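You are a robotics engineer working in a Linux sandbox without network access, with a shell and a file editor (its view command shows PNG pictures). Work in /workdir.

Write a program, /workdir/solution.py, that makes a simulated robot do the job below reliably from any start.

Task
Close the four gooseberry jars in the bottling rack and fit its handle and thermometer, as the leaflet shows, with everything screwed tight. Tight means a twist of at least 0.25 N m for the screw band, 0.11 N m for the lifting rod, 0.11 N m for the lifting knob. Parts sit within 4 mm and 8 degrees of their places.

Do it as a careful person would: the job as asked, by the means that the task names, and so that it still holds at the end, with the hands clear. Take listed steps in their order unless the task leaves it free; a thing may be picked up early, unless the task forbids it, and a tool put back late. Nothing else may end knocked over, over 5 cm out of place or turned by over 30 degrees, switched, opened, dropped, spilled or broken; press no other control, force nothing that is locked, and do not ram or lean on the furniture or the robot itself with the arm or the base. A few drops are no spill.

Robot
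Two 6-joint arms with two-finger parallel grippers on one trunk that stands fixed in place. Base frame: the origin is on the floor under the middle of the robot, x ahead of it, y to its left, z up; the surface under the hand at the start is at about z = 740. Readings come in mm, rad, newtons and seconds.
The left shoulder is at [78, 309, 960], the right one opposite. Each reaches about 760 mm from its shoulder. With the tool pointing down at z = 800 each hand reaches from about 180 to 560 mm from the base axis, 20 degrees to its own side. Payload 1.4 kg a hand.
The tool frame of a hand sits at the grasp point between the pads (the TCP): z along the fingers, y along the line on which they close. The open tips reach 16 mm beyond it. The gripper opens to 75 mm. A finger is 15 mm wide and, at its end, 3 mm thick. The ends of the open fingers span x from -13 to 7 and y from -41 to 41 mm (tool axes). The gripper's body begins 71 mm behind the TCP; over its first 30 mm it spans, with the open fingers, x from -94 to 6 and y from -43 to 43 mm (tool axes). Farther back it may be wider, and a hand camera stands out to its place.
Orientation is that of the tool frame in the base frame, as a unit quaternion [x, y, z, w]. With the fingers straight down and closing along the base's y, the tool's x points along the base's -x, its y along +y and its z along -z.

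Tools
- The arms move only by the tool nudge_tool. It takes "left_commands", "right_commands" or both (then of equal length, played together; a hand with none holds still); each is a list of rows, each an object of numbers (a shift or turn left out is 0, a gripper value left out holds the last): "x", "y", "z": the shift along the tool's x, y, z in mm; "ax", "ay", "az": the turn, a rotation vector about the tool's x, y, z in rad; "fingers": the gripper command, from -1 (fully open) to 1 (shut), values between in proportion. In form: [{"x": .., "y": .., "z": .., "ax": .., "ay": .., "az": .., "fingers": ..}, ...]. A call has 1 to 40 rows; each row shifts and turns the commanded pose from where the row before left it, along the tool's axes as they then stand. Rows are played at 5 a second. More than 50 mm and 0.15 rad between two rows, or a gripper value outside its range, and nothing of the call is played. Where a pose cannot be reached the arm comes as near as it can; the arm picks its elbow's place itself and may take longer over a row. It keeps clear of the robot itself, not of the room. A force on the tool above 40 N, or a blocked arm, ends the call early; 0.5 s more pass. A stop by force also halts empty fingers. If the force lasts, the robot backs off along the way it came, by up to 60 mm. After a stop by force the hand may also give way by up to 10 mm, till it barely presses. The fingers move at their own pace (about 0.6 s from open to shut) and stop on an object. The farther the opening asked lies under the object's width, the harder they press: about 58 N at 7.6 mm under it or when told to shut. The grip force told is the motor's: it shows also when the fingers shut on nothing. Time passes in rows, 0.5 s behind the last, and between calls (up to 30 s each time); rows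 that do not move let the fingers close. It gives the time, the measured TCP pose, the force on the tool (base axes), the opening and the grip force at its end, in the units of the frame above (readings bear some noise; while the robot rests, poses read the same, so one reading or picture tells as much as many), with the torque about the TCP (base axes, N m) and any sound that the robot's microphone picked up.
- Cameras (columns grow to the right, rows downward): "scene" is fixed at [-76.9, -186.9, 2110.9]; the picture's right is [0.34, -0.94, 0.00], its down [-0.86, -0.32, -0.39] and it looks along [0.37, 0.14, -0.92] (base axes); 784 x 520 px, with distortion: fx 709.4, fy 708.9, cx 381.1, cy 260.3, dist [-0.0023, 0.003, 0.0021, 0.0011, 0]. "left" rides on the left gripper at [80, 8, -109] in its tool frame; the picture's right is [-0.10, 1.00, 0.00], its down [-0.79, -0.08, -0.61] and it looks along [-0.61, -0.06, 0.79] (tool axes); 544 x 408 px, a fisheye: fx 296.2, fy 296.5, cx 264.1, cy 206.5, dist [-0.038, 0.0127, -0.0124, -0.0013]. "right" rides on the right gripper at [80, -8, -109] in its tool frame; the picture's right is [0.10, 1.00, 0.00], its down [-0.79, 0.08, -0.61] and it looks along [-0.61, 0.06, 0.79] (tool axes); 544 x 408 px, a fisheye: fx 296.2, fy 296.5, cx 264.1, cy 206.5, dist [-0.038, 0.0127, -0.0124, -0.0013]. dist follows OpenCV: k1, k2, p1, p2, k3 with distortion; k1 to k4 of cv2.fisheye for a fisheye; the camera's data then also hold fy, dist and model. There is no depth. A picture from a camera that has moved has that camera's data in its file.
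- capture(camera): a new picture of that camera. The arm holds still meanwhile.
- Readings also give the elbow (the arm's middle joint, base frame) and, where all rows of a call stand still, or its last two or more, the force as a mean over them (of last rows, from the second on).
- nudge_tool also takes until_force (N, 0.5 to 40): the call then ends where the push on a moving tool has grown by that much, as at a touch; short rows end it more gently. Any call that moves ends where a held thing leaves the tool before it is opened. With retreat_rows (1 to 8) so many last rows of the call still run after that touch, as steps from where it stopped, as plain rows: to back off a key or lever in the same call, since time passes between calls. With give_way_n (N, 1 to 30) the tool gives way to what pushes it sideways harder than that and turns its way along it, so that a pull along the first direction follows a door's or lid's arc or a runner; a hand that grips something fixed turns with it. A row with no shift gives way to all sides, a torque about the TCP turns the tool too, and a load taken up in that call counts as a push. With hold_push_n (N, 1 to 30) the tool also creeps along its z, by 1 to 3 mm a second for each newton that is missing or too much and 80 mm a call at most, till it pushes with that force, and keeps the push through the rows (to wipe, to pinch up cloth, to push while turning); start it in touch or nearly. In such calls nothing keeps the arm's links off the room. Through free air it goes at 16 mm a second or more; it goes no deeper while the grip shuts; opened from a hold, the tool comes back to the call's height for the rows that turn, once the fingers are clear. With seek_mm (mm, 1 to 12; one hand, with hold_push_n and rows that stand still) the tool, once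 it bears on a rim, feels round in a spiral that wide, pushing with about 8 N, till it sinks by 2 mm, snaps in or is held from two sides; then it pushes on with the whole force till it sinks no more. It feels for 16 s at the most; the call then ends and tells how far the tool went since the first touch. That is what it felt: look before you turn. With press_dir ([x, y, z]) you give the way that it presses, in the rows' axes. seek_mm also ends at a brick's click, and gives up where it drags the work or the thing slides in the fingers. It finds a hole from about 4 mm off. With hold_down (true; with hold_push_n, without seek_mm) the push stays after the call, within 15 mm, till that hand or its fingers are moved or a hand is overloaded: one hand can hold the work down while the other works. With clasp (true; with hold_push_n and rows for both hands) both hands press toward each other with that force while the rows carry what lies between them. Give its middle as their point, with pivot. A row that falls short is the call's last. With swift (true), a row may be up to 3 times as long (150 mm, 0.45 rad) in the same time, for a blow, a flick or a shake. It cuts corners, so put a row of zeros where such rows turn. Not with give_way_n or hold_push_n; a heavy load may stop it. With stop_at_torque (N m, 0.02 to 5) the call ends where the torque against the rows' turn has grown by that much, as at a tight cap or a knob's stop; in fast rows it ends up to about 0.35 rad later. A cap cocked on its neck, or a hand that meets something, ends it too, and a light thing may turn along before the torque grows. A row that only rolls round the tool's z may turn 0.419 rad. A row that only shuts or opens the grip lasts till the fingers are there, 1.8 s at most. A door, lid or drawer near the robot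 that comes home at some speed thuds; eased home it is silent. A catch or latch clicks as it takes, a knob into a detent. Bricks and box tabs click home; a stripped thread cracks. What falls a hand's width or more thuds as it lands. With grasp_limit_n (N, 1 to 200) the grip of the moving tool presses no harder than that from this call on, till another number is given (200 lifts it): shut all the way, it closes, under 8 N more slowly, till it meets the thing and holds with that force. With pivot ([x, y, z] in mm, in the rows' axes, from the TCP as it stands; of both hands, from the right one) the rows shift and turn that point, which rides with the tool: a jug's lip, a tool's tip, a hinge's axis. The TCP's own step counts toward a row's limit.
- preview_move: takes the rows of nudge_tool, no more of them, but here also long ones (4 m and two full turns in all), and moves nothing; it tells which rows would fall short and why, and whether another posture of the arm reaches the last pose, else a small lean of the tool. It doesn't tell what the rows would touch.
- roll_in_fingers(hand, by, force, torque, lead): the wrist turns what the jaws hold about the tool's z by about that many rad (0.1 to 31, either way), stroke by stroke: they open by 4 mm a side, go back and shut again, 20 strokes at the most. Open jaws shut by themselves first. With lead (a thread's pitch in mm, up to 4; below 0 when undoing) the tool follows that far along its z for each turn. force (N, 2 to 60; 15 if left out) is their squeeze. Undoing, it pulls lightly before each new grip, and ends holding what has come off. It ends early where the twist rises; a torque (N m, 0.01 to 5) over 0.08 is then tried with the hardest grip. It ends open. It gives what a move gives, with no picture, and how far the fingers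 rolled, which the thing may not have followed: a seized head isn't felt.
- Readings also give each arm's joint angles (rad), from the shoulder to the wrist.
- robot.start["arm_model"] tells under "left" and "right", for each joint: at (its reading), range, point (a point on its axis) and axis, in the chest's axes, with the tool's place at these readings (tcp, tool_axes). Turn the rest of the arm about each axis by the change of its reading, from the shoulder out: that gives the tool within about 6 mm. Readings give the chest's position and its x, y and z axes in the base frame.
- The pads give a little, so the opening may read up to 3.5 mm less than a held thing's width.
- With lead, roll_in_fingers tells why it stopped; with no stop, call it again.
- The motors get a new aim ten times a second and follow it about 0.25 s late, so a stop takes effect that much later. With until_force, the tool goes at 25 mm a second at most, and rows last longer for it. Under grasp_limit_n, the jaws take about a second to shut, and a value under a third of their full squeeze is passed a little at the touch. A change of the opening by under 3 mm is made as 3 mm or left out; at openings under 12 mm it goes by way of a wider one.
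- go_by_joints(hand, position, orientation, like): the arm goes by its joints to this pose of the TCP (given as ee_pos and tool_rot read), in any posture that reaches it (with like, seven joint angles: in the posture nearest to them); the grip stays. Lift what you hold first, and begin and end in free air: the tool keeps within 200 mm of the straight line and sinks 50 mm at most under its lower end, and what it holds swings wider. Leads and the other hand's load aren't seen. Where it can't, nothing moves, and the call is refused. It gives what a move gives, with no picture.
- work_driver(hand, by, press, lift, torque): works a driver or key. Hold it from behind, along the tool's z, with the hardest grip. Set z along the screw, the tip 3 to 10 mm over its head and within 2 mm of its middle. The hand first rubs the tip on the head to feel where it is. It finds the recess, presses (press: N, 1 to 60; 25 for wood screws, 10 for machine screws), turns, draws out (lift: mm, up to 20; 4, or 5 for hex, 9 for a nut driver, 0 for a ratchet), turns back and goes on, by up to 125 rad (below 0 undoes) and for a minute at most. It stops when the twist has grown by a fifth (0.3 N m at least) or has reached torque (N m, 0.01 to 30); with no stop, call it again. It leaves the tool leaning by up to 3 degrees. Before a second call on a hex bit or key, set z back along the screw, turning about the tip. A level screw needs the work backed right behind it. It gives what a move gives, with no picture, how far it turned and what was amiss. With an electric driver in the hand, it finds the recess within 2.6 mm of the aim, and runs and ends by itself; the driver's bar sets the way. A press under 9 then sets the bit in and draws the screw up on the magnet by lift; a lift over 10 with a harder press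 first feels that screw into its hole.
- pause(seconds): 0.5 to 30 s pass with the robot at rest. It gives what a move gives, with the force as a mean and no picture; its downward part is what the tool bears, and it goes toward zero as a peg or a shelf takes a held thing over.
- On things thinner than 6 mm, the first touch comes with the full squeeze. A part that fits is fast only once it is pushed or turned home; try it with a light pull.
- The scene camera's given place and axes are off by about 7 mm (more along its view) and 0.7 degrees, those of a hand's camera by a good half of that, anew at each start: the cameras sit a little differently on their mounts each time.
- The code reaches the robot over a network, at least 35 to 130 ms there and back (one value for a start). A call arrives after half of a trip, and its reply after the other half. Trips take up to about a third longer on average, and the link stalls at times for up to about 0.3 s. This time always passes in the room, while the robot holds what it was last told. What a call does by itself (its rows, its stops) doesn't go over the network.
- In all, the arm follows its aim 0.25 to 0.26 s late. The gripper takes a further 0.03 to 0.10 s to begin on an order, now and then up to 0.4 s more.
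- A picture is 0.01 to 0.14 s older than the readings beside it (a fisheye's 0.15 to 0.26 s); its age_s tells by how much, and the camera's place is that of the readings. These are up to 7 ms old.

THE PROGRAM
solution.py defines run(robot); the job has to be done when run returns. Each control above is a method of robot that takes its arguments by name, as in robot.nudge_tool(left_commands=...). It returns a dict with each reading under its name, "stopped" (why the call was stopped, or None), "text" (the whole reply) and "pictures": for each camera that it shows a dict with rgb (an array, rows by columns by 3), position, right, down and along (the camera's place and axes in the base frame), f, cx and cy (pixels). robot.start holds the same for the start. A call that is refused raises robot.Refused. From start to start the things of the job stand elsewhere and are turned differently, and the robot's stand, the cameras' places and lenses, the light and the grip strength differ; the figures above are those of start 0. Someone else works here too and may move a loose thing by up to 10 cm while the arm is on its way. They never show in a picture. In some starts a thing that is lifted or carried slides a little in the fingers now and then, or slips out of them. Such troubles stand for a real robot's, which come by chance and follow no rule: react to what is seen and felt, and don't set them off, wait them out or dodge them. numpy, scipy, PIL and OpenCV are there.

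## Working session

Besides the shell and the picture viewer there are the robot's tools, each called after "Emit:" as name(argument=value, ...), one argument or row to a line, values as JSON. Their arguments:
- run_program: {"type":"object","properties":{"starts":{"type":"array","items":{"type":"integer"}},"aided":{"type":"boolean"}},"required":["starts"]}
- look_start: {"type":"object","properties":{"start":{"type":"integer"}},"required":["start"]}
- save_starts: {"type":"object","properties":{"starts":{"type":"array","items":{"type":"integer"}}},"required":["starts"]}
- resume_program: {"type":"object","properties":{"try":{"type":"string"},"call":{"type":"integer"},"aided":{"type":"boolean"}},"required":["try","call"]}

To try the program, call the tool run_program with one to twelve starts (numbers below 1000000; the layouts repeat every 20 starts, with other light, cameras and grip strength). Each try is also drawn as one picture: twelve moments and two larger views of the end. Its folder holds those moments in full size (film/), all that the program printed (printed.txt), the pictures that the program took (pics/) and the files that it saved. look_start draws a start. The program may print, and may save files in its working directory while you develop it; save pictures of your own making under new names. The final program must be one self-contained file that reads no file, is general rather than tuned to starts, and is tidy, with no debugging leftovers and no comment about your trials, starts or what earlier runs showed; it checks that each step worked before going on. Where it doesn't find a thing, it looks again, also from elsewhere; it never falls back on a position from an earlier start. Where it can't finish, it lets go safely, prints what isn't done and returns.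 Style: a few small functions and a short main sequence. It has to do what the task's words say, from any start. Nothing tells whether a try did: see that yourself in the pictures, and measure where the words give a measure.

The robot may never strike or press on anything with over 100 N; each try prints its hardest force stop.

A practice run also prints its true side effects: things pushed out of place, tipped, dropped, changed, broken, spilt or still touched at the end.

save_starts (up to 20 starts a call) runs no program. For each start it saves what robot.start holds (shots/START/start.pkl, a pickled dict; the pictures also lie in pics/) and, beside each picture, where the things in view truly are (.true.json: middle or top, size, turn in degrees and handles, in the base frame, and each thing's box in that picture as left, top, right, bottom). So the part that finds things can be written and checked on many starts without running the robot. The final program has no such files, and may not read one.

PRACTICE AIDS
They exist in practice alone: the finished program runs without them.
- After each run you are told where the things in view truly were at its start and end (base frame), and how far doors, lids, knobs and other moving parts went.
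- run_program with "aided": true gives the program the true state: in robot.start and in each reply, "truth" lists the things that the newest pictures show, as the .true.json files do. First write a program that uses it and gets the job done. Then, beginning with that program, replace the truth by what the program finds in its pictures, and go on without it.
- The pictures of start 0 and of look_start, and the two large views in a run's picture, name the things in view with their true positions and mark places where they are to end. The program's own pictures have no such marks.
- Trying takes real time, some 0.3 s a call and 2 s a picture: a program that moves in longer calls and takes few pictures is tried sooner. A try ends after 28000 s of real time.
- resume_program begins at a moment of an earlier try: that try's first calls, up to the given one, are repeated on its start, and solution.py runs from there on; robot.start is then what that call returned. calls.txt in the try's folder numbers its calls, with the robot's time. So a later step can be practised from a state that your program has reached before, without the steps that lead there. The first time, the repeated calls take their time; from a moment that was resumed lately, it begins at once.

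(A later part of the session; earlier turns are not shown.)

```bash
cd /workdir; wc -l src/*.py; cat src/a_geo.py src/b_arm.py
```

```text
   95 src/a_geo.py
  257 src/b_arm.py
   69 src/c_hand.py
  168 src/c_view.py
  193 src/d_rack.py
   93 src/e_parts.py
  253 src/f_find.py
  165 src/g_plan.py
  189 src/h_look.py
  240 src/i_work.py
   80 src/j_job.py
 1802 total
import copy
import functools
import itertools

import cv2
import numpy as np
from scipy.ndimage import maximum_filter
from scipy.optimize import least_squares
from scipy.spatial.transform import Rotation

TABLE = 740.0
BOARD = TABLE + 10
PUCK_TOP = BOARD + 12
UP = np.array([0.0, 0.0, 1.0])


class Trouble(Exception):
    """A step did not work."""


# ---------------------------------------------------------------- geometry

def unit(v):
    return v / (np.linalg.norm(v, axis=-1, keepdims=True) + 1e-12)


def turn(vector):
    """Rotation matrix of a rotation vector."""
    return cv2.Rodrigues(np.asarray(vector, float))[0]


def turn_of(matrix):
    """Rotation vector of a rotation matrix."""
    return Rotation.from_matrix(matrix[:3, :3]).as_rotvec()


def frame(place=(0, 0, 0), axes=np.eye(3)):
    """One pose or many, from places and axes."""
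    pose = np.zeros(np.broadcast_shapes(np.shape(place)[:-1], np.shape(axes)[:-2]) + (4, 4))
    pose[..., :3, :3], pose[..., :3, 3], pose[..., 3, 3] = axes, place, 1
    return pose


def spin(degrees):
    return turn([0, 0, np.radians(degrees)])


def carry(pose, points):
    return np.asarray(points, float) @ pose[:3, :3].T + pose[:3, 3]


def inverse(pose):
    return frame(-pose[:3, :3].T @ pose[:3, 3], pose[:3, :3].T)


def shifted(pose, by):
    return frame(pose[..., :3, 3] + by, pose[..., :3, :3])


def nudged(pose, step):
    """The pose shifted by step[:3] and turned about itself by step[3:], in base axes."""
    return frame(pose[:3, 3] + step[:3], turn(step[3:]) @ pose[:3, :3])


def gap(a, b):
    """The step that takes pose a to pose b."""
    return np.r_[b[:3, 3] - a[:3, 3], turn_of(b[:3, :3] @ a[:3, :3].T)]


def squared(axes):
    u, _, vt = np.linalg.svd(np.asarray(axes, float))
    return u @ vt


def heading(pose):
    return np.degrees(np.arctan2(pose[1, 0], pose[0, 0]))


def lean(pose):
    return np.degrees(np.arccos(np.clip(pose[2, 2], -1, 1)))


def wrapped(degrees, period=360):
    return (degrees + period / 2) % period - period / 2


def pointing(yaw, pitch=0.0):
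    """Tool axes: fingers down, tipped forward by pitch, the whole turned by yaw (degrees)."""
    return spin(yaw) @ turn([0, -np.radians(pitch), 0]) @ np.diag([-1.0, 1.0, -1.0])


def compass(count, offset=0.0):
    """Level unit vectors all round."""
    angles = np.radians(offset) + np.arange(count) * 2 * np.pi / count
    return np.c_[np.cos(angles), np.sin(angles), np.zeros(count)]


# ---------------------------------------------------------------- arms

JOINTS = [0, 1, 3, 4, 5, 6]
PLAY = np.radians([0.14, 0.02, 0.02, 0.02, 0.05, 0.02])
DRAG = np.array([1.5, 4, 2, 1.5, 1.5, 1.5]) * 1e-3
STILL = np.array([1.2, 1.5, 2.5, 4, 4, 4]) * 1e-3
ROW_KEYS = ("x", "y", "z", "ax", "ay", "az")
OPEN = 75.0

# A chain's errors: joint offsets, the camera's seat, the joints' give under weight, a shift of the whole.
ERROR_MEAN = np.r_[np.radians([0, -1.35, 0, 0, 0, 0]), np.zeros(6), np.radians([0.08, 0.09, 0.52, 0.62]), np.zeros(3)]
ERROR_SPREAD = np.r_[np.radians([0.6, 0.6, 0.6, 3, 2, 2.7]), [0.3] * 3, np.radians([0.22] * 3),
                     np.radians([0.02, 0.03, 0.06, 0.08]), [6.0] * 3]
TIPS = np.array([3.0, 0, 10])


def turns(axis, angles):
    """Rotation matrices about one axis."""
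    cross = np.cross(np.eye(3), axis)
    angles = np.asarray(angles)[..., None, None]
    return np.eye(3) + np.sin(angles) * cross + (1 - np.cos(angles)) * (cross @ cross)


def angle_about(axis, a, b):
    return np.arctan2(np.cross(a, b) @ axis, (a * b).sum(-1) - (a @ axis) * (b @ axis))


def apply(matrices, vectors):
    return (matrices @ vectors[..., None])[..., 0]


class Chain:
    """An arm's kinematics, as read and as they truly are."""

    def __init__(self, start, side):
        model, chest = start["arm_model"][side], np.array(start["chest position"])
        self.rest = np.array(model["at"])[JOINTS]
        self.low, self.high = np.array(model["range"])[JOINTS].T
        self.points = np.array(model["point"])[JOINTS] + chest
        self.axes = unit(np.array(model["axis"])[JOINTS])
        self.tool = frame(model["tcp"] + chest, squared(np.transpose(model["tool_axes"])))
        self.seat = self.mount = inverse(self.tool) @ camera_pose(start["pictures"][side])
        self.wrist = self.points[4] + self.axes[4] * ((self.points[5] - self.points[4]) @ self.axes[4])
        self.errors = ERROR_MEAN.copy()

    def links(self, angles):
        """Tool poses, and each joint's place and axis, for one or many postures."""
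        axes, origin = np.eye(3), np.zeros(3)
        places, lines = [], []
        for j, (point, axis) in enumerate(zip(self.points, self.axes)):
            place = origin + axes @ point
            axes = axes @ turns(axis, angles[..., j] - self.rest[j])
            origin = place - axes @ point
            places.append(origin + axes @ point)
            lines.append(axes @ axis)
        return frame(origin, axes) @ self.tool, np.stack(places, -2), np.stack(lines, -2)

    def solve(self, poses):
        """Joint angles for one or many tool poses, and how far they keep from their ends (below 0: out of reach)."""
        moved = poses @ inverse(self.tool)
        base, shoulder, elbow, hinge = self.points[:4]
        first, side, fifth, sixth = self.axes[[0, 1, 4, 5]]
        wrist = apply(moved[..., :3, :3], self.wrist) + moved[..., :3, 3]
        swing = angle_about(first, self.wrist - base, wrist - base)
        back = turns(first, -swing)
        wrist, axes = apply(back, wrist - base) + base, back @ moved[..., :3, :3]
        sway = np.arcsin(np.clip((axes @ sixth) @ side, -1, 1)) - np.arcsin(sixth @ side)
        sway = sway * np.sign(np.cross(fifth, sixth) @ side)
        pitch = angle_about(side, turns(fifth, sway) @ sixth, axes @ sixth)
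        roll = angle_about(sixth, fifth, (turns(fifth, -sway) @ turns(side, -pitch) @ axes) @ fifth)
        span = wrist - turns(side, pitch) @ (self.wrist - hinge) - shoulder
        upper, fore = elbow - shoulder, hinge - elbow
        cosine = ((span * span).sum(-1) - upper @ upper - fore @ fore) / (2 * np.sqrt((upper @ upper) * (fore @ fore)))
        bend = np.arccos(np.clip(cosine, -1, 1)) - angle_about(side, upper, fore)
        lift = angle_about(side, upper + turns(side, bend) @ fore, span)
        angles = self.rest + np.stack([swing, lift, bend, pitch - lift - bend, sway, roll], -1)
        angles = wrapped(angles - (self.low + self.high) / 2, 2 * np.pi) + (self.low + self.high) / 2
        room = np.minimum(angles - self.low, self.high - angles).min(-1)
        return angles, np.minimum(room, 5 * (0.985 - cosine))

    def twist(self, angles, errors):
        """How far the joints truly stand from their readings."""
        tool, places, lines = self.links(angles)
        centres = np.concatenate([(places[..., 1:3, :] + places[..., 2:4, :]) / 2, places[..., 4:, :],
                                  (tool @ [-40, 0, -110, 1])[..., None, :3]], -2)
        weights = np.array([15, 14, 4.5, 4, 8]) * 1e-3
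        twist = np.zeros(angles.shape) + errors[:6]
        for j in range(1, 5):
            lever = weights[j - 1:] @ (centres[..., j - 1:, :] - places[..., j:j + 1, :])
            twist[..., j] += errors[11 + j] * (np.cross(UP, lever) * lines[..., j, :]).sum(-1)
        return twist

    def shift(self, errors):
        """The readings are about right where the hand works, whatever the joints' offsets."""
        return errors[16:] + self.tool[:3, 3] - self.links(self.rest + self.twist(self.rest, errors))[0][:3, 3]

    def true_tool(self, angles, errors=None):
        errors = self.errors if errors is None else errors
        return shifted(self.links(angles + self.twist(angles, errors))[0], self.shift(errors))

    def true_mount(self, errors=None):
        return nudged(frame(TIPS), (self.errors if errors is None else errors)[6:12]) @ shifted(self.seat, -TIPS)

    def readings_for(self, poses):
        """The joint readings at which the tool truly has these poses, and the room left to the joints' ends."""
        angles = self.solve(shifted(poses, -self.shift(self.errors)))[0]
        angles = angles - self.twist(angles, self.errors)
        reached = np.abs(self.true_tool(angles) - poses)[..., :3, 3].max(-1) < 1
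        return angles, np.where(reached, self.solve(self.links(angles)[0])[1], -1)


def line(start, end, step=30.0, swing=6.0):
    """Poses along a straight move, at most step mm and swing degrees apart."""
    whole = gap(start, end)
    count = int(max(np.linalg.norm(whole[:3]) / step, np.degrees(np.linalg.norm(whole[3:])) / swing)) + 1
    return np.array([nudged(start, whole * (i + 1) / count) for i in range(count)])


def grip_command(width):
    return float(np.clip(1 - 2 * width / OPEN, -1, 1))


class Arm:
    """One arm, moved and read in true poses. Its aim leads the joints by their sag and their drag."""

    def __init__(self, robot, side):
        self.robot, self.side, self.chain = robot, side, Chain(robot.start, side)
        self.angles, self.slack, self.sag, self.way = self.chain.rest, np.zeros(6), np.zeros(6), np.zeros(6)
        self.outward, self.tried = np.sign(self.chain.points[0, 1]), []
        self.load = self.hold = self.held = None
        self.note(robot.start)
        self.aim = self.read

    def note(self, reply):
        self.reply = reply
        self.width, self.force, self.torque, self.squeeze = (
            np.array(reply[f"{self.side}_{k}"]) for k in ("gripper_width", "contact_force", "ft_torque", "grasp_force"))
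        self.note_pose(frame(reply[self.side + "_ee_pos"], Rotation.from_quat(reply[self.side + "_tool_rot"]).as_matrix()))

    def note_pose(self, read):
        self.read = read
        self.pass_by(self.chain.solve(read)[0])

    def pass_by(self, angles):
        """Follow the play in the gears as the motors go to new angles."""
        self.slack = np.clip(self.slack - (angles - self.angles), -PLAY, PLAY)
        self.angles = angles

    @property
    def pose(self):
        return self.chain.true_tool(self.angles + self.slack)

    @property
    def holding(self):
        return bool(self.load) and self.width > 2.5

    def check_grip(self):
        if abs(self.width - self.hold.width) > 3:
            raise Trouble(f"the {self.load.kind.name} has slipped")

    def send(self, rows, **options):
        """Play rows; where the robot has moved the aim itself, take the aim anew from the readings."""
        self.note(self.robot.nudge_tool(**{self.side + "_commands": rows}, **options))
        halted = bool(self.reply["stopped"]) or "out of reach" in self.reply["text"]
        if halted or {"hold_push_n", "give_way_n"} & set(options):
            self.aim = self.read
        return not halted

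    def rows_to(self, goals):
        rows = []
        for goal in goals:
            for pose in line(self.aim, goal, 49, 8.4):
                step = inverse(self.aim) @ pose
                rows.append(dict(zip(ROW_KEYS, np.r_[step[:3, 3], turn_of(step)].tolist())))
                self.aim = pose
        return rows

    def follow_angles(self, postures, width=None, rest=0, **options):
        """Go through postures, a row each; False if the robot stopped short."""
        aims = []
        for last, posture in zip([self.angles + self.slack, *postures], postures):
            self.way = np.where(np.abs(posture - last) > STILL, np.sign(posture - last), self.way)
            aims.append(posture + self.sag + self.way * (DRAG + PLAY))
        rows = self.rows_to(self.chain.links(np.array(aims))[0]) + [{"x": 0.0} for _ in range(rest)]
        if width is not None:
            rows[0]["fingers"] = grip_command(width)
        for angles in postures[:-1] if np.abs(postures[-1] - self.angles).max() > 0.1 else ():
            self.pass_by(angles)
        return all(self.send(rows[i:i + 40], **options) for i in range(0, len(rows), 40))

    def postures(self, poses):
        angles, room = self.chain.readings_for(np.asarray(poses))
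        if room.min() < -0.02:
            raise Trouble(f"the {self.side} hand cannot reach {np.round(poses[-1][:3, 3])}")
        return angles

    def follow(self, poses, **options):
        return self.follow_angles(self.postures(poses), **options)

    def glide(self, pose, step=30.0, **options):
        """Move in a straight line."""
        return self.follow(line(self.pose, pose, step), **options)

    def swing_path(self, start, end):
        """Postures from one to another, easing in and out."""
        poses = self.chain.links(np.linspace(start, end, 5))[0]
        steps = np.array([gap(a, b) for a, b in zip(poses, poses[1:])])
        count = int(max(np.linalg.norm(steps[:, :3], axis=1).sum() / 36, np.linalg.norm(steps[:, 3:], axis=1).sum() / 0.115)) + 2
        pace = np.minimum(np.minimum(np.arange(count) + 0.6, count - 0.4 - np.arange(count)), 1.5)
        return start + np.cumsum(pace)[:, None] / pace.sum() * (end - start)

    def swing(self, pose, **options):
        """Move by the joints."""
        return self.follow_angles(self.swing_path(self.angles, self.postures([pose])[0]), **options)

    def trim(self):
        """In free air: learn the sag from how far the joints trail their aim."""
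        trail = self.chain.solve(self.aim)[0] - self.angles - self.slack - self.way * (DRAG + PLAY)
        self.sag = np.clip((self.sag + trail) / 2, -0.03, 0.03)

    def settle(self, pose, within=0.7, tries=5):
        """Correct the aim till the hand rests at a pose in free air; small errors of the wrist are left to the big joints."""
        for _ in range(tries):
            miss = gap(self.pose, pose)
            if np.linalg.norm(miss[:3]) < within and np.linalg.norm(miss[3:]) < 0.015:
                break
            self.trim()
            now = self.angles + self.slack
            tool, places, lines = self.chain.links(now)
            sweep = np.cross(lines, tool[:3, 3] - places).T
            move = self.postures([pose])[0] - now
            spared = np.where(np.abs(move[3:]) < 0.006, move[3:], 0)
            self.follow_angles([now + move + np.r_[np.linalg.solve(sweep[:, :3], sweep[:, 3:] @ spared), -spared]], rest=1)

    def lower(self, poses):
        """Go through poses in free air and correct the aim at each: joints that are on the move follow best."""
        for pose in poses:
            self.trim()
            self.glide(pose, step=7, rest=1)
        self.trim()

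    def shape(self, width=OPEN):
        """Points over the hand and what it holds."""
        return np.vstack([hand_shape(self.width), carry(self.held, self.load.kind.hull)]) if self.load else hand_shape(width)

    def grip(self, width, **options):
        """Set the fingers and wait for them."""
        self.send([{"fingers": grip_command(width)}, {"x": 0.0}], **options)

    def look(self):
        picture = self.robot.capture(camera=self.side)["pictures"][self.side]
        self.note_pose(camera_pose(picture) @ inverse(self.chain.mount))
        view = View(picture, self.chain, self.angles + self.slack)
        hide_hand(view, self.width)
        return view
```

```bash
cd /workdir; cat src/c_view.py src/c_hand.py src/d_rack.py
```

```text
# ---------------------------------------------------------------- pictures

BRIGHT = np.array([1, 1, 1.0]) / 3
WARM = np.array([1, 0, -1.0]) / 2


def camera_pose(picture):
    return frame(picture["position"], squared(np.transpose([picture[k] for k in ("right", "down", "along")])))


class View:
    """A hand camera's picture with its lens, its pose and the pixels that the hand leaves free."""

    def __init__(self, picture, chain, angles):
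        self.chain, self.angles, self.dist = chain, angles, picture["dist"]
        self.focal = np.array([picture["f"], picture["fy"]])
        self.centre = np.array([picture["cx"], picture["cy"]])
        self.rgb = cv2.GaussianBlur(np.float32(picture["rgb"]), (0, 0), 0.6)
        rows, columns = np.indices(self.rgb.shape[:2])
        self.free = np.uint8(np.hypot(columns - self.centre[0], rows - self.centre[1]) < 0.98 * self.focal[0])
        self.place()

    def place(self):
        """Take the pose from the arm's errors as they are known now."""
        self.tool = self.chain.true_tool(self.angles)
        self.pose = self.tool @ self.chain.true_mount()

    @property
    def eye(self):
        return self.pose[:3, 3]

    def grain(self):
        return grain(self.rgb, 1) * self.free[..., None]

    def green(self):
        return cv2.GaussianBlur(np.float32(greenness(self, np.indices(self.free.shape)[::-1].transpose(1, 2, 0))), (0, 0), 1.5) * self.free

    def bend(self, angle):
        """The fisheye's factor on an angle."""
        return np.polyval([*self.dist[::-1], 1], angle * angle)

    def pixels(self, points):
        local = (np.asarray(points, float) - self.eye) @ self.pose[:3, :3]
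        off = np.hypot(local[..., 0], local[..., 1]) + 1e-9
        angle = np.minimum(np.arctan2(off, local[..., 2]), 1.3)
        return local[..., :2] * (angle * self.bend(angle) / off)[..., None] * self.focal + self.centre

    def rays(self, pixels):
        flat = (np.asarray(pixels, float) - self.centre) / self.focal
        angle = seen = np.linalg.norm(flat, axis=-1, keepdims=True)
        for _ in range(8):
            angle = np.minimum(seen / self.bend(angle), 1.3)
        return np.concatenate([unit(flat) * np.sin(angle), np.cos(angle)], -1) @ self.pose[:3, :3].T

    def ground(self, pixels, height):
        rays = self.rays(pixels)
        return self.eye + rays * (height - self.eye[2]) / rays[..., 2:]

    def shows(self, pixels):
        return sample(self.free, pixels, cv2.INTER_NEAREST) > 0

    def colours(self, pixels):
        return sample(self.rgb, pixels)


def sample(image, pixels, method=cv2.INTER_LINEAR):
    pixels = np.float32(pixels)
    flat = pixels.reshape(-1, 2)
    grid = np.resize(flat, (len(flat) // 1024 + 1, 1024, 2))
    values = cv2.remap(image, grid, None, method).reshape(-1, *image.shape[2:])
    return values[:len(flat)].reshape(pixels.shape[:-1] + image.shape[2:])


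class Edges:
    """Points on a thing's visible edges, in its own frame.

    Each has the edge's direction, a direction that leads across it, and the change of colour that way
    (zeros where any change will do)."""

    def __init__(self, points, along, across, change):
        self.points = np.reshape(points, (-1, 3)).astype(float)
        self.along, self.across, self.change = (np.broadcast_to(a, self.points.shape) for a in (along, across, change))

    def fields(self):
        return self.points, self.along, self.across, self.change

    def __getitem__(self, chosen):
        return Edges(*(a[chosen] for a in self.fields()))

    def __add__(self, other):
        return Edges(*(np.vstack(pair) for pair in zip(self.fields(), other.fields())))

    def drawn(self, view, pose):
        """Pixels and unit normals in a view."""
        pixels, along, across = view.pixels(carry(pose, [self.points, self.points + 0.3 * self.along,
                                                         self.points + 0.3 * self.across]))
        normals = unit((along - pixels)[:, ::-1] * [1, -1])
        return pixels, normals * np.where(((across - pixels) * normals).sum(1) < 0, -1, 1)[:, None]


def segment(start, end, across, change, count):
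    shares = (np.arange(count)[:, None] + 0.5) / count
    return Edges(start + shares * (end - start), unit(end - start), across, change)


def step_sizes(steps, change):
    """How much of the expected change there is in some steps of colour."""
    return np.where(change.any(-1), np.einsum("...i,...i", steps, change), np.sqrt(np.einsum("...i,...i", steps, steps) / 3))


def steps_across(view, pixels, normals, change, reach):
    """For each edge point, the size of the colour step at half-pixel offsets along its normal."""
    offsets = np.arange(-reach - 1, reach + 1.01, 0.5)
    line = pixels[:, None] + offsets[:, None] * normals[:, None]
    sideways = (normals[:, ::-1] * [1, -1])[:, None]
    profile = sum(view.colours(line + k * sideways) for k in (-1, 0, 1)) / 3
    sizes = step_sizes(profile[:, 2:] - profile[:, :-2], change[:, None])
    return offsets[1:-1], sizes * view.shows(line[:, 1:-1])


def find_edges(view, pose, edges, reach):
    """The edges that the view can show, where it has them, their normals and their strength."""
    pixels, normals = edges.drawn(view, pose)
    shown = view.shows(pixels)
    edges, pixels, normals = edges[shown], pixels[shown], normals[shown]
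    offsets, sizes = steps_across(view, pixels, normals, edges.change, reach)
    left, middle, right = sizes[:, :-2], sizes[:, 1:-1], sizes[:, 2:]
    peaks = middle * ((middle >= left) & (middle >= right))
    best = np.argmax(np.sqrt(np.maximum(peaks, 0)) * np.exp(-0.5 * (offsets[1:-1] / reach) ** 2), 1)
    a, b, c, strength = (v[np.arange(len(best)), best] for v in (left, middle, right, peaks))
    offset = offsets[best + 1] + 0.5 * np.clip(0.5 * (a - c) / np.minimum(a - 2 * b + c, -1e-6), -1, 1)
    return edges, pixels + offset[:, None] * normals, normals, np.clip((strength - 1.5) / 4, 0, 1)


class Fit:
    """A pose fitted to edges, with the share of them that it meets and its information matrix."""

    def __init__(self, pose, share, count, information):
        self.pose, self.share, self.count, self.information = pose, share, count, information


def fit_pose(views, pose, outline, spread, reaches=(6, 4, 3, 2, 2), pivot=(0, 0, 0)):
    """Move a pose till the outline lies on the views' edges; spread is its prior about the pivot (mm and degrees, base axes)."""
    prior = pose = pose @ frame(pivot)
    stiffness = 1 / (np.r_[spread[:3], np.radians(spread[3:])] + 1e-6) ** 2
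    probes = np.diag([0.1, 0.1, 0.1, 0.002, 0.002, 0.002])
    back = inverse(frame(pivot))
    for reach in reaches:
        found = [(v, *find_edges(v, pose @ back, outline(carry(inverse(pose @ back), v.eye)), reach)) for v in views]
        trust = np.concatenate([f[4] for f in found])

        def misses(at):
            return np.concatenate([((v.pixels(carry(at @ back, e.points)) - px) * n).sum(1) for v, e, px, n, _ in found])

        miss = misses(pose)
        slope = np.array([(misses(nudged(pose, p)) - miss) / p.sum() for p in probes])
        for _ in range(3):
            weights = trust / (1 + (miss / (0.25 * reach + 0.1)) ** 2) ** 2
            information = (slope * weights) @ slope.T
            step = np.linalg.solve(information + np.diag(stiffness), stiffness * gap(pose, prior) - slope @ (weights * miss))
            pose = nudged(pose, step)
            miss = misses(pose)
    met = trust * (np.abs(miss) < 0.8)
    return Fit(pose @ back, met.sum() / max(len(met), 1), met.sum(), information)


# ---------------------------------------------------------------- the hand's shape

# Slices of a finger: z, the x of its slanted edge, its thickness. Its straight edge is at x = 6.
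FINGER = np.array([[15.5, -4.2, 2.6], [8, -11.5, 4], [0, -19, 5.4], [-11, -29, 7.4], [-20, -37.5, 11.3], [-30, -47, 15.5],
                   [-40, -60, 19.7], [-52, -92, 23], [-66, -94, 24]])


def finger_slices(width, side):
    """Corners of each slice of one finger, in the tool's frame."""
    return np.array([[[x, side * (width / 2 + y), z] for x in (6, back) for y in (0, thick)] for z, back, thick in FINGER])


def block(xs, ys, zs):
    return np.array(list(itertools.product(xs, ys, zs)), float)


def hand_shape(width):
    """Points over the fingers, the gripper's body, the camera and the wrist, in the tool's frame."""
    fingers = np.concatenate([finger_slices(width, side) for side in (-1, 1)]).reshape(-1, 2, 2, 3)
    between = [fingers[:, 0] + share * (fingers[:, 1] - fingers[:, 0]) for share in np.linspace(0, 1, 5)]
    camera = block(*[(-15, 0, 15)] * 3) @ turn([0, -0.66, 0]).T + [80, 0, -109]
    return np.vstack([np.reshape(between, (-1, 3)), block(range(-94, 7, 20), range(-50, 51, 20), [-64]),
                      camera + [0, 8, 0], camera - [0, 8, 0], block([25, 45], [-10, 10], [-112]),
                      block([-90, -44, 0], [-42, 0, 42], [-90, -120, -160, -200, -240])])


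def hand_points(poses, shape):
    return shape @ np.swapaxes(poses[..., :3, :3], -1, -2) + poses[..., None, :3, 3]


def hide(view, points, margin):
    """Take the hull of some points out of the view's free pixels."""
    hull = cv2.convexHull(np.int32(np.round(view.pixels(points))))
    cv2.fillConvexPoly(view.free, hull, 0)
    cv2.polylines(view.free, [hull], True, 0, 2 * margin)


def hide_hand(view, width):
    for side in (-1, 1):
        slices = carry(view.tool, finger_slices(width, side))
        for index in range(len(slices) - 1):
            hide(view, slices[index:index + 2].reshape(-1, 3), 3 + index // 2)
    for y in range(-50, 50, 20):
        hide(view, carry(view.tool, block([-94, 6], [y, y + 20], [-63, -80, -100, -130])), 6)


def finger_outline(eye):
    """The open fingers' silhouette."""
    corners = np.array([[6, 16, -31.6], [6, 7.4, -11], [6, 2.6, 15.5], [6, 0, 15.5], [-4.2, 0, 15.6], [-46, 0, -30]])
    sides = [(0, 1, 0, 10), (0, 1, 0, 14), (0, 0, 1, 3), (0, -1, 0, 4), (0, -1, 0, 24)]
    edges = [segment(*(corners[i:i + 2] + [0, OPEN / 2, 0]) * mirror, np.multiply(side[:3], mirror), BRIGHT, side[3])
             for mirror in ([1, 1, 1], [1, -1, 1]) for i, side in enumerate(sides)]
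    return sum(edges[1:], edges[0])


def seat_camera(chain, views):
    """Work out how the camera sits on the hand from where the fingers show in all its views."""
    view = copy.copy(views[0])
    view.rgb, view.pose, view.free = np.median([v.rgb for v in views], 0), chain.mount, np.ones_like(view.free)
    edges, shifts = finger_outline(None), block(*[range(-16, 17, 2)] * 3)
    moved, normals = view.pixels(edges.points + shifts[:, None]), edges.drawn(view, np.eye(4))[1]
    steps = step_sizes(view.colours(moved + 2 * normals) - view.colours(moved - 2 * normals), edges.change)
    start = frame(shifts[np.tanh(steps / 40).mean(1).argmax()])
    fit = fit_pose([view], start, finger_outline, [4, 4, 4, 0.3, 0.3, 0.3], (6, 4, 3, 2, 2), pivot=view.eye)
    if fit.share < 0.5:
        raise Trouble("a camera does not see its fingers")
    chain.seat = inverse(fit.pose) @ chain.mount


# ---------------------------------------------------------------- the rack

POCKETS = 47.25 * np.array([[1, -1, 0], [1, 1, 0], [-1, -1, 0], [-1, 1, 0]])
SLEEVE = np.array([75.4, 0, 0])
RIM = 27.9


def circle(centre, radius, change, count=32):
    out = compass(count)
    return Edges(centre + radius * out, np.cross(UP, out), out, change)


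def hexagon(centre, apothem, change, count=6):
    out = np.repeat(compass(6, 30), count, 0)
    along = np.cross(UP, out)
    spots = np.tile(np.linspace(-0.42, 0.42, count), 6)[:, None] * apothem
    return Edges(centre + apothem * out + spots * along, along, out, change)


def facing(edges, eye):
    return (unit(eye - edges.points) * edges.across).sum(1)


def rack_outline(eye, filled=()):
    """The pockets' rims and the plate's sides, less what the pockets, the sleeve and jars in them hide."""
    out = np.repeat(compass(4), 20, 0)
    along = np.cross(UP, out)
    plate = Edges(out * [89.75, 87.75, 0] + np.tile(np.linspace(-62, 62, 20), 4)[:, None] * along + 6.3 * UP, along, out, WARM)
    edges = plate[facing(plate, eye) < 0]
    for index, pocket in enumerate(POCKETS):
        outer, inner = hexagon(pocket + RIM * UP, 30.15, -BRIGHT), hexagon(pocket + RIM * UP, 26.95, BRIGHT)
        edges += outer[facing(outer, eye) > 0.15]
        if index not in filled:
            edges += inner[facing(inner, eye) < -0.15]
    sight = unit(eye - edges.points)
    heights = np.arange(9, 100, 3.0)
    passing = edges.points[:, None] + sight[:, None] * ((heights - edges.points[:, 2:]) / sight[:, 2:])[..., None]
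    blocked = (np.linalg.norm((passing - SLEEVE)[..., :2], axis=2) < 12) & (heights < 52)
    for index, pocket in enumerate(POCKETS):
        inside = ((passing - pocket) @ compass(6, 30).T).max(2)
        blocked |= (inside < 32) & (heights < RIM) | (inside < 28) & (index in filled)
    return edges[~(blocked & (heights > edges.points[:, 2:] + 1.5)).any(1)]


def blueness(rgb):
    return (rgb[..., 2] - rgb[..., 0]) / (rgb[..., 2] + rgb[..., 0] + 20)


def table_grid(step, height, near=(450, 0), half=(300, 650)):
    x, y = np.meshgrid(*(np.arange(c - h, c + h + 1e-6, step) for c, h in zip(near[:2], half)), indexing="ij")
    return np.stack([x, y, np.full(x.shape, float(height))], -1)


def disc_mean(image, radius):
    kernel = np.float32(np.hypot(*np.ogrid[-int(radius):int(radius) + 1, -int(radius):int(radius) + 1]) <= radius)
    return cv2.filter2D(np.float32(image), -1, kernel / kernel.sum())


def rack_guess(view):
    """The place on the table that is bluest against its surroundings, and how plainly."""
    grid = table_grid(4, TABLE + 14, (460, 0), (220, 400))
    pixels = view.pixels(grid)
    blue = blueness(view.colours(pixels))
    blue = np.minimum(np.where(view.shows(pixels), blue, np.median(blue[view.shows(pixels)])), 0.2)
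    inner = disc_mean(blue, 22)
    score = inner - (disc_mean(blue, 34) * 34 ** 2 - disc_mean(blue, 27) * 27 ** 2) / (34 ** 2 - 27 ** 2)
    score += disc_mean(blue > 0.1, 22) / 4
    return score.max(), frame([*grid.reshape(-1, 3)[score.argmax(), :2], TABLE])


def edge_score(view, pose, edges, shifts, reach):
    """How well the edges are met when their picture is shifted by each of some pixel offsets."""
    pixels, normals = edges.drawn(view, pose)
    moved = pixels + shifts[:, None]
    steps = step_sizes(view.colours(moved + reach * normals) - view.colours(moved - reach * normals), edges.change)
    return (np.tanh(steps / 15) * view.shows(moved)).mean(1)


def spot_rack(view, guess, doubt, yaws=(0,), scales=(1,), outline=rack_outline):
    """The rack's pose as one view has it; the guess may be off by doubt pixels."""
    loose = [30, 30, 30, 6, 6, 6]
    shifts = table_grid(2, 0, (0, 0), (doubt, doubt))[..., :2].reshape(-1, 2)
    trials = []
    for yaw in yaws:
        for scale in scales:
            pose = frame(view.eye + scale * (guess[:3, 3] - view.eye), spin(yaw) @ guess[:3, :3])
            scores = edge_score(view, pose, outline(carry(inverse(pose), view.eye)), shifts, 1.5)
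            ray = view.rays(view.pixels(pose[:3, 3]) + shifts[scores.argmax()])
            swing = turn(np.cross(unit(pose[:3, 3] - view.eye), ray))
            trials.append((scores.max(), frame(view.eye + swing @ (pose[:3, 3] - view.eye), swing @ pose[:3, :3])))
    trials.sort(key=lambda trial: -trial[0])
    fits = [fit_pose([view], pose, outline, loose, (6, 5, 4, 3, 2, 2)) for _, pose in trials[:3]]
    return max(fits, key=lambda fit: fit.count)


# ---------------------------------------------------------------- calibration

class Sighting:
    """The rack's pose in a hand camera's frame, with the joint angles at the time."""

    def __init__(self, view, fit):
        self.angles, self.local = view.angles, inverse(view.pose) @ fit.pose
        noise = np.linalg.inv(fit.information * 4 + 1e-6 * np.eye(6)) + np.diag(np.r_[[0.3] * 3, np.radians([0.07] * 3)] ** 2)
        self.whiten = np.linalg.cholesky(np.linalg.inv(noise)).T


def calibrate(sightings, rack):
    """Set the chains' errors so that all sightings (a list for each chain) show one level rack; returns its pose."""
    def unpack(x):
        return frame([x[0], x[1], TABLE], spin(x[2])), ERROR_MEAN + ERROR_SPREAD * x[3:].reshape(len(sightings), -1)

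    def misses(x):
        rack, errors = unpack(x)
        result = [x[3:]]
        for (chain, seen), error in zip(sightings.items(), errors):
            racks = chain.true_tool(np.array([s.angles for s in seen]), error) @ chain.true_mount(error) @ [s.local for s in seen]
            steps = np.c_[racks[:, :3, 3] - rack[:3, 3], Rotation.from_matrix(racks[:, :3, :3] @ rack[:3, :3].T).as_rotvec()]
            steps = apply(np.array([s.whiten for s in seen]), steps)
            result.append((steps / (1 + (steps ** 2).sum(1, keepdims=True) / 15) ** 0.3).ravel())
        return np.concatenate(result)

    guess = np.r_[rack[:2, 3], heading(rack), np.ravel([(chain.errors - ERROR_MEAN) / ERROR_SPREAD for chain in sightings])]
    rack, errors = unpack(least_squares(misses, guess, ftol=1e-4, max_nfev=20).x)
    for chain, error in zip(sightings, errors):
        chain.errors = error
    return rack


def aimed(arm, target, axes, distance, above=-16.0):
    """The tool pose with these axes whose camera sees a point at that distance, so many degrees off its middle."""
    mount = arm.chain.true_mount()
    sight = mount[:3, :3] @ [0, np.sin(np.radians(above)), np.cos(np.radians(above))]
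    return frame(target - apply(axes, mount[:3, 3] + distance * sight), axes)


def bearing(arm, place):
    return np.degrees(np.arctan2(*(place[:2] - arm.chain.points[0, :2])[::-1]))


def rack_stations(arm, rack, floor):
    """Reachable poses over the floor height that see the rack from many sides, the most unlike ones first."""
    poses = []
    for tip, roll, sway, distance in itertools.product(range(-30, 41, 10), range(-100, 101, 20), (-20, 0, 20), range(220, 421, 40)):
        axes = spin(bearing(arm, rack[:3, 3])) @ turn(np.radians([sway, -tip, 0])) @ pointing(roll)
        poses.append(aimed(arm, rack[:3, 3] + 15 * UP, axes, distance, -20))
    poses = np.array(poses)
    angles, room = arm.chain.readings_for(poses)
    sight = rack[:3, 3] - (poses @ arm.chain.mount)[:, :3, 3]
    good = (room > 0.15) & (hand_points(poses, hand_shape(OPEN))[..., 2].min(1) > floor) & (unit(sight)[:, 2] < -0.7) & (poses[:, 0, 3] < 560)
    poses, angles, cost = poses[good], angles[good], np.linalg.norm(sight[good], axis=1) / 150
    chosen = [np.argmin(cost + np.abs(angles[:, 5]) + np.abs(angles[:, 4] - np.pi / 2))]
    while len(chosen) < min(12, len(poses)):
        apart = np.linalg.norm((angles[:, None] - angles[chosen]) * [2, 1.5, 1.5, 1.5, 1.5, 0.7], axis=2).min(1)
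        chosen.append(np.argmax(apart - 0.5 * cost))
    return poses[chosen]


def sight_rack(view, guess, *search):
    """A list with the view's sighting of the rack, if it has a good one."""
    fit = spot_rack(view, guess, *search)
    return [Sighting(view, fit)] if fit.share > 0.6 and fit.count > 60 else []


def first_sighting(views):
    """Find the rack in the views that show most of it."""
    for (_, guess), view in sorted(((rack_guess(view), view) for view in views), key=lambda pair: -pair[0][0]):
        for seen in sight_rack(view, guess, 30, range(-40, 41, 5), (0.96, 1.04)):
            return seen, view.pose @ seen.local
    raise Trouble("the rack is not to be seen")


def learn_arm(arm, views, sightings):
    """Work out the arm's errors from its views and from looks at the rack in many postures; returns the rack's pose."""
    seat_camera(arm.chain, views)
    for view in views:
        view.place()
    first, rack = first_sighting(views)
    seen = sightings[arm.chain] = [first]
    rack = calibrate(sightings, rack)
    for pose in rack_stations(arm, rack, TABLE + 185):
        if len(seen) < 9 and arm.chain.readings_for(pose)[1] > 0.03 and arm.swing(pose, rest=2):
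            views.append(arm.look())
            seen += sight_rack(views[-1], rack, 16 if len(seen) > 2 else 36, (0,) if len(seen) > 2 else (-4, 0, 4))
            rack = calibrate(sightings, rack)
    if len(seen) < 5:
        raise Trouble(f"the {arm.side} camera does not find the rack")
    for view in views:
        view.place()
        if not any(view.angles is s.angles for s in seen) and view.shows(view.pixels(carry(rack, POCKETS))).all():
            seen += sight_rack(view, rack, 8)
    return calibrate(sightings, rack)
```

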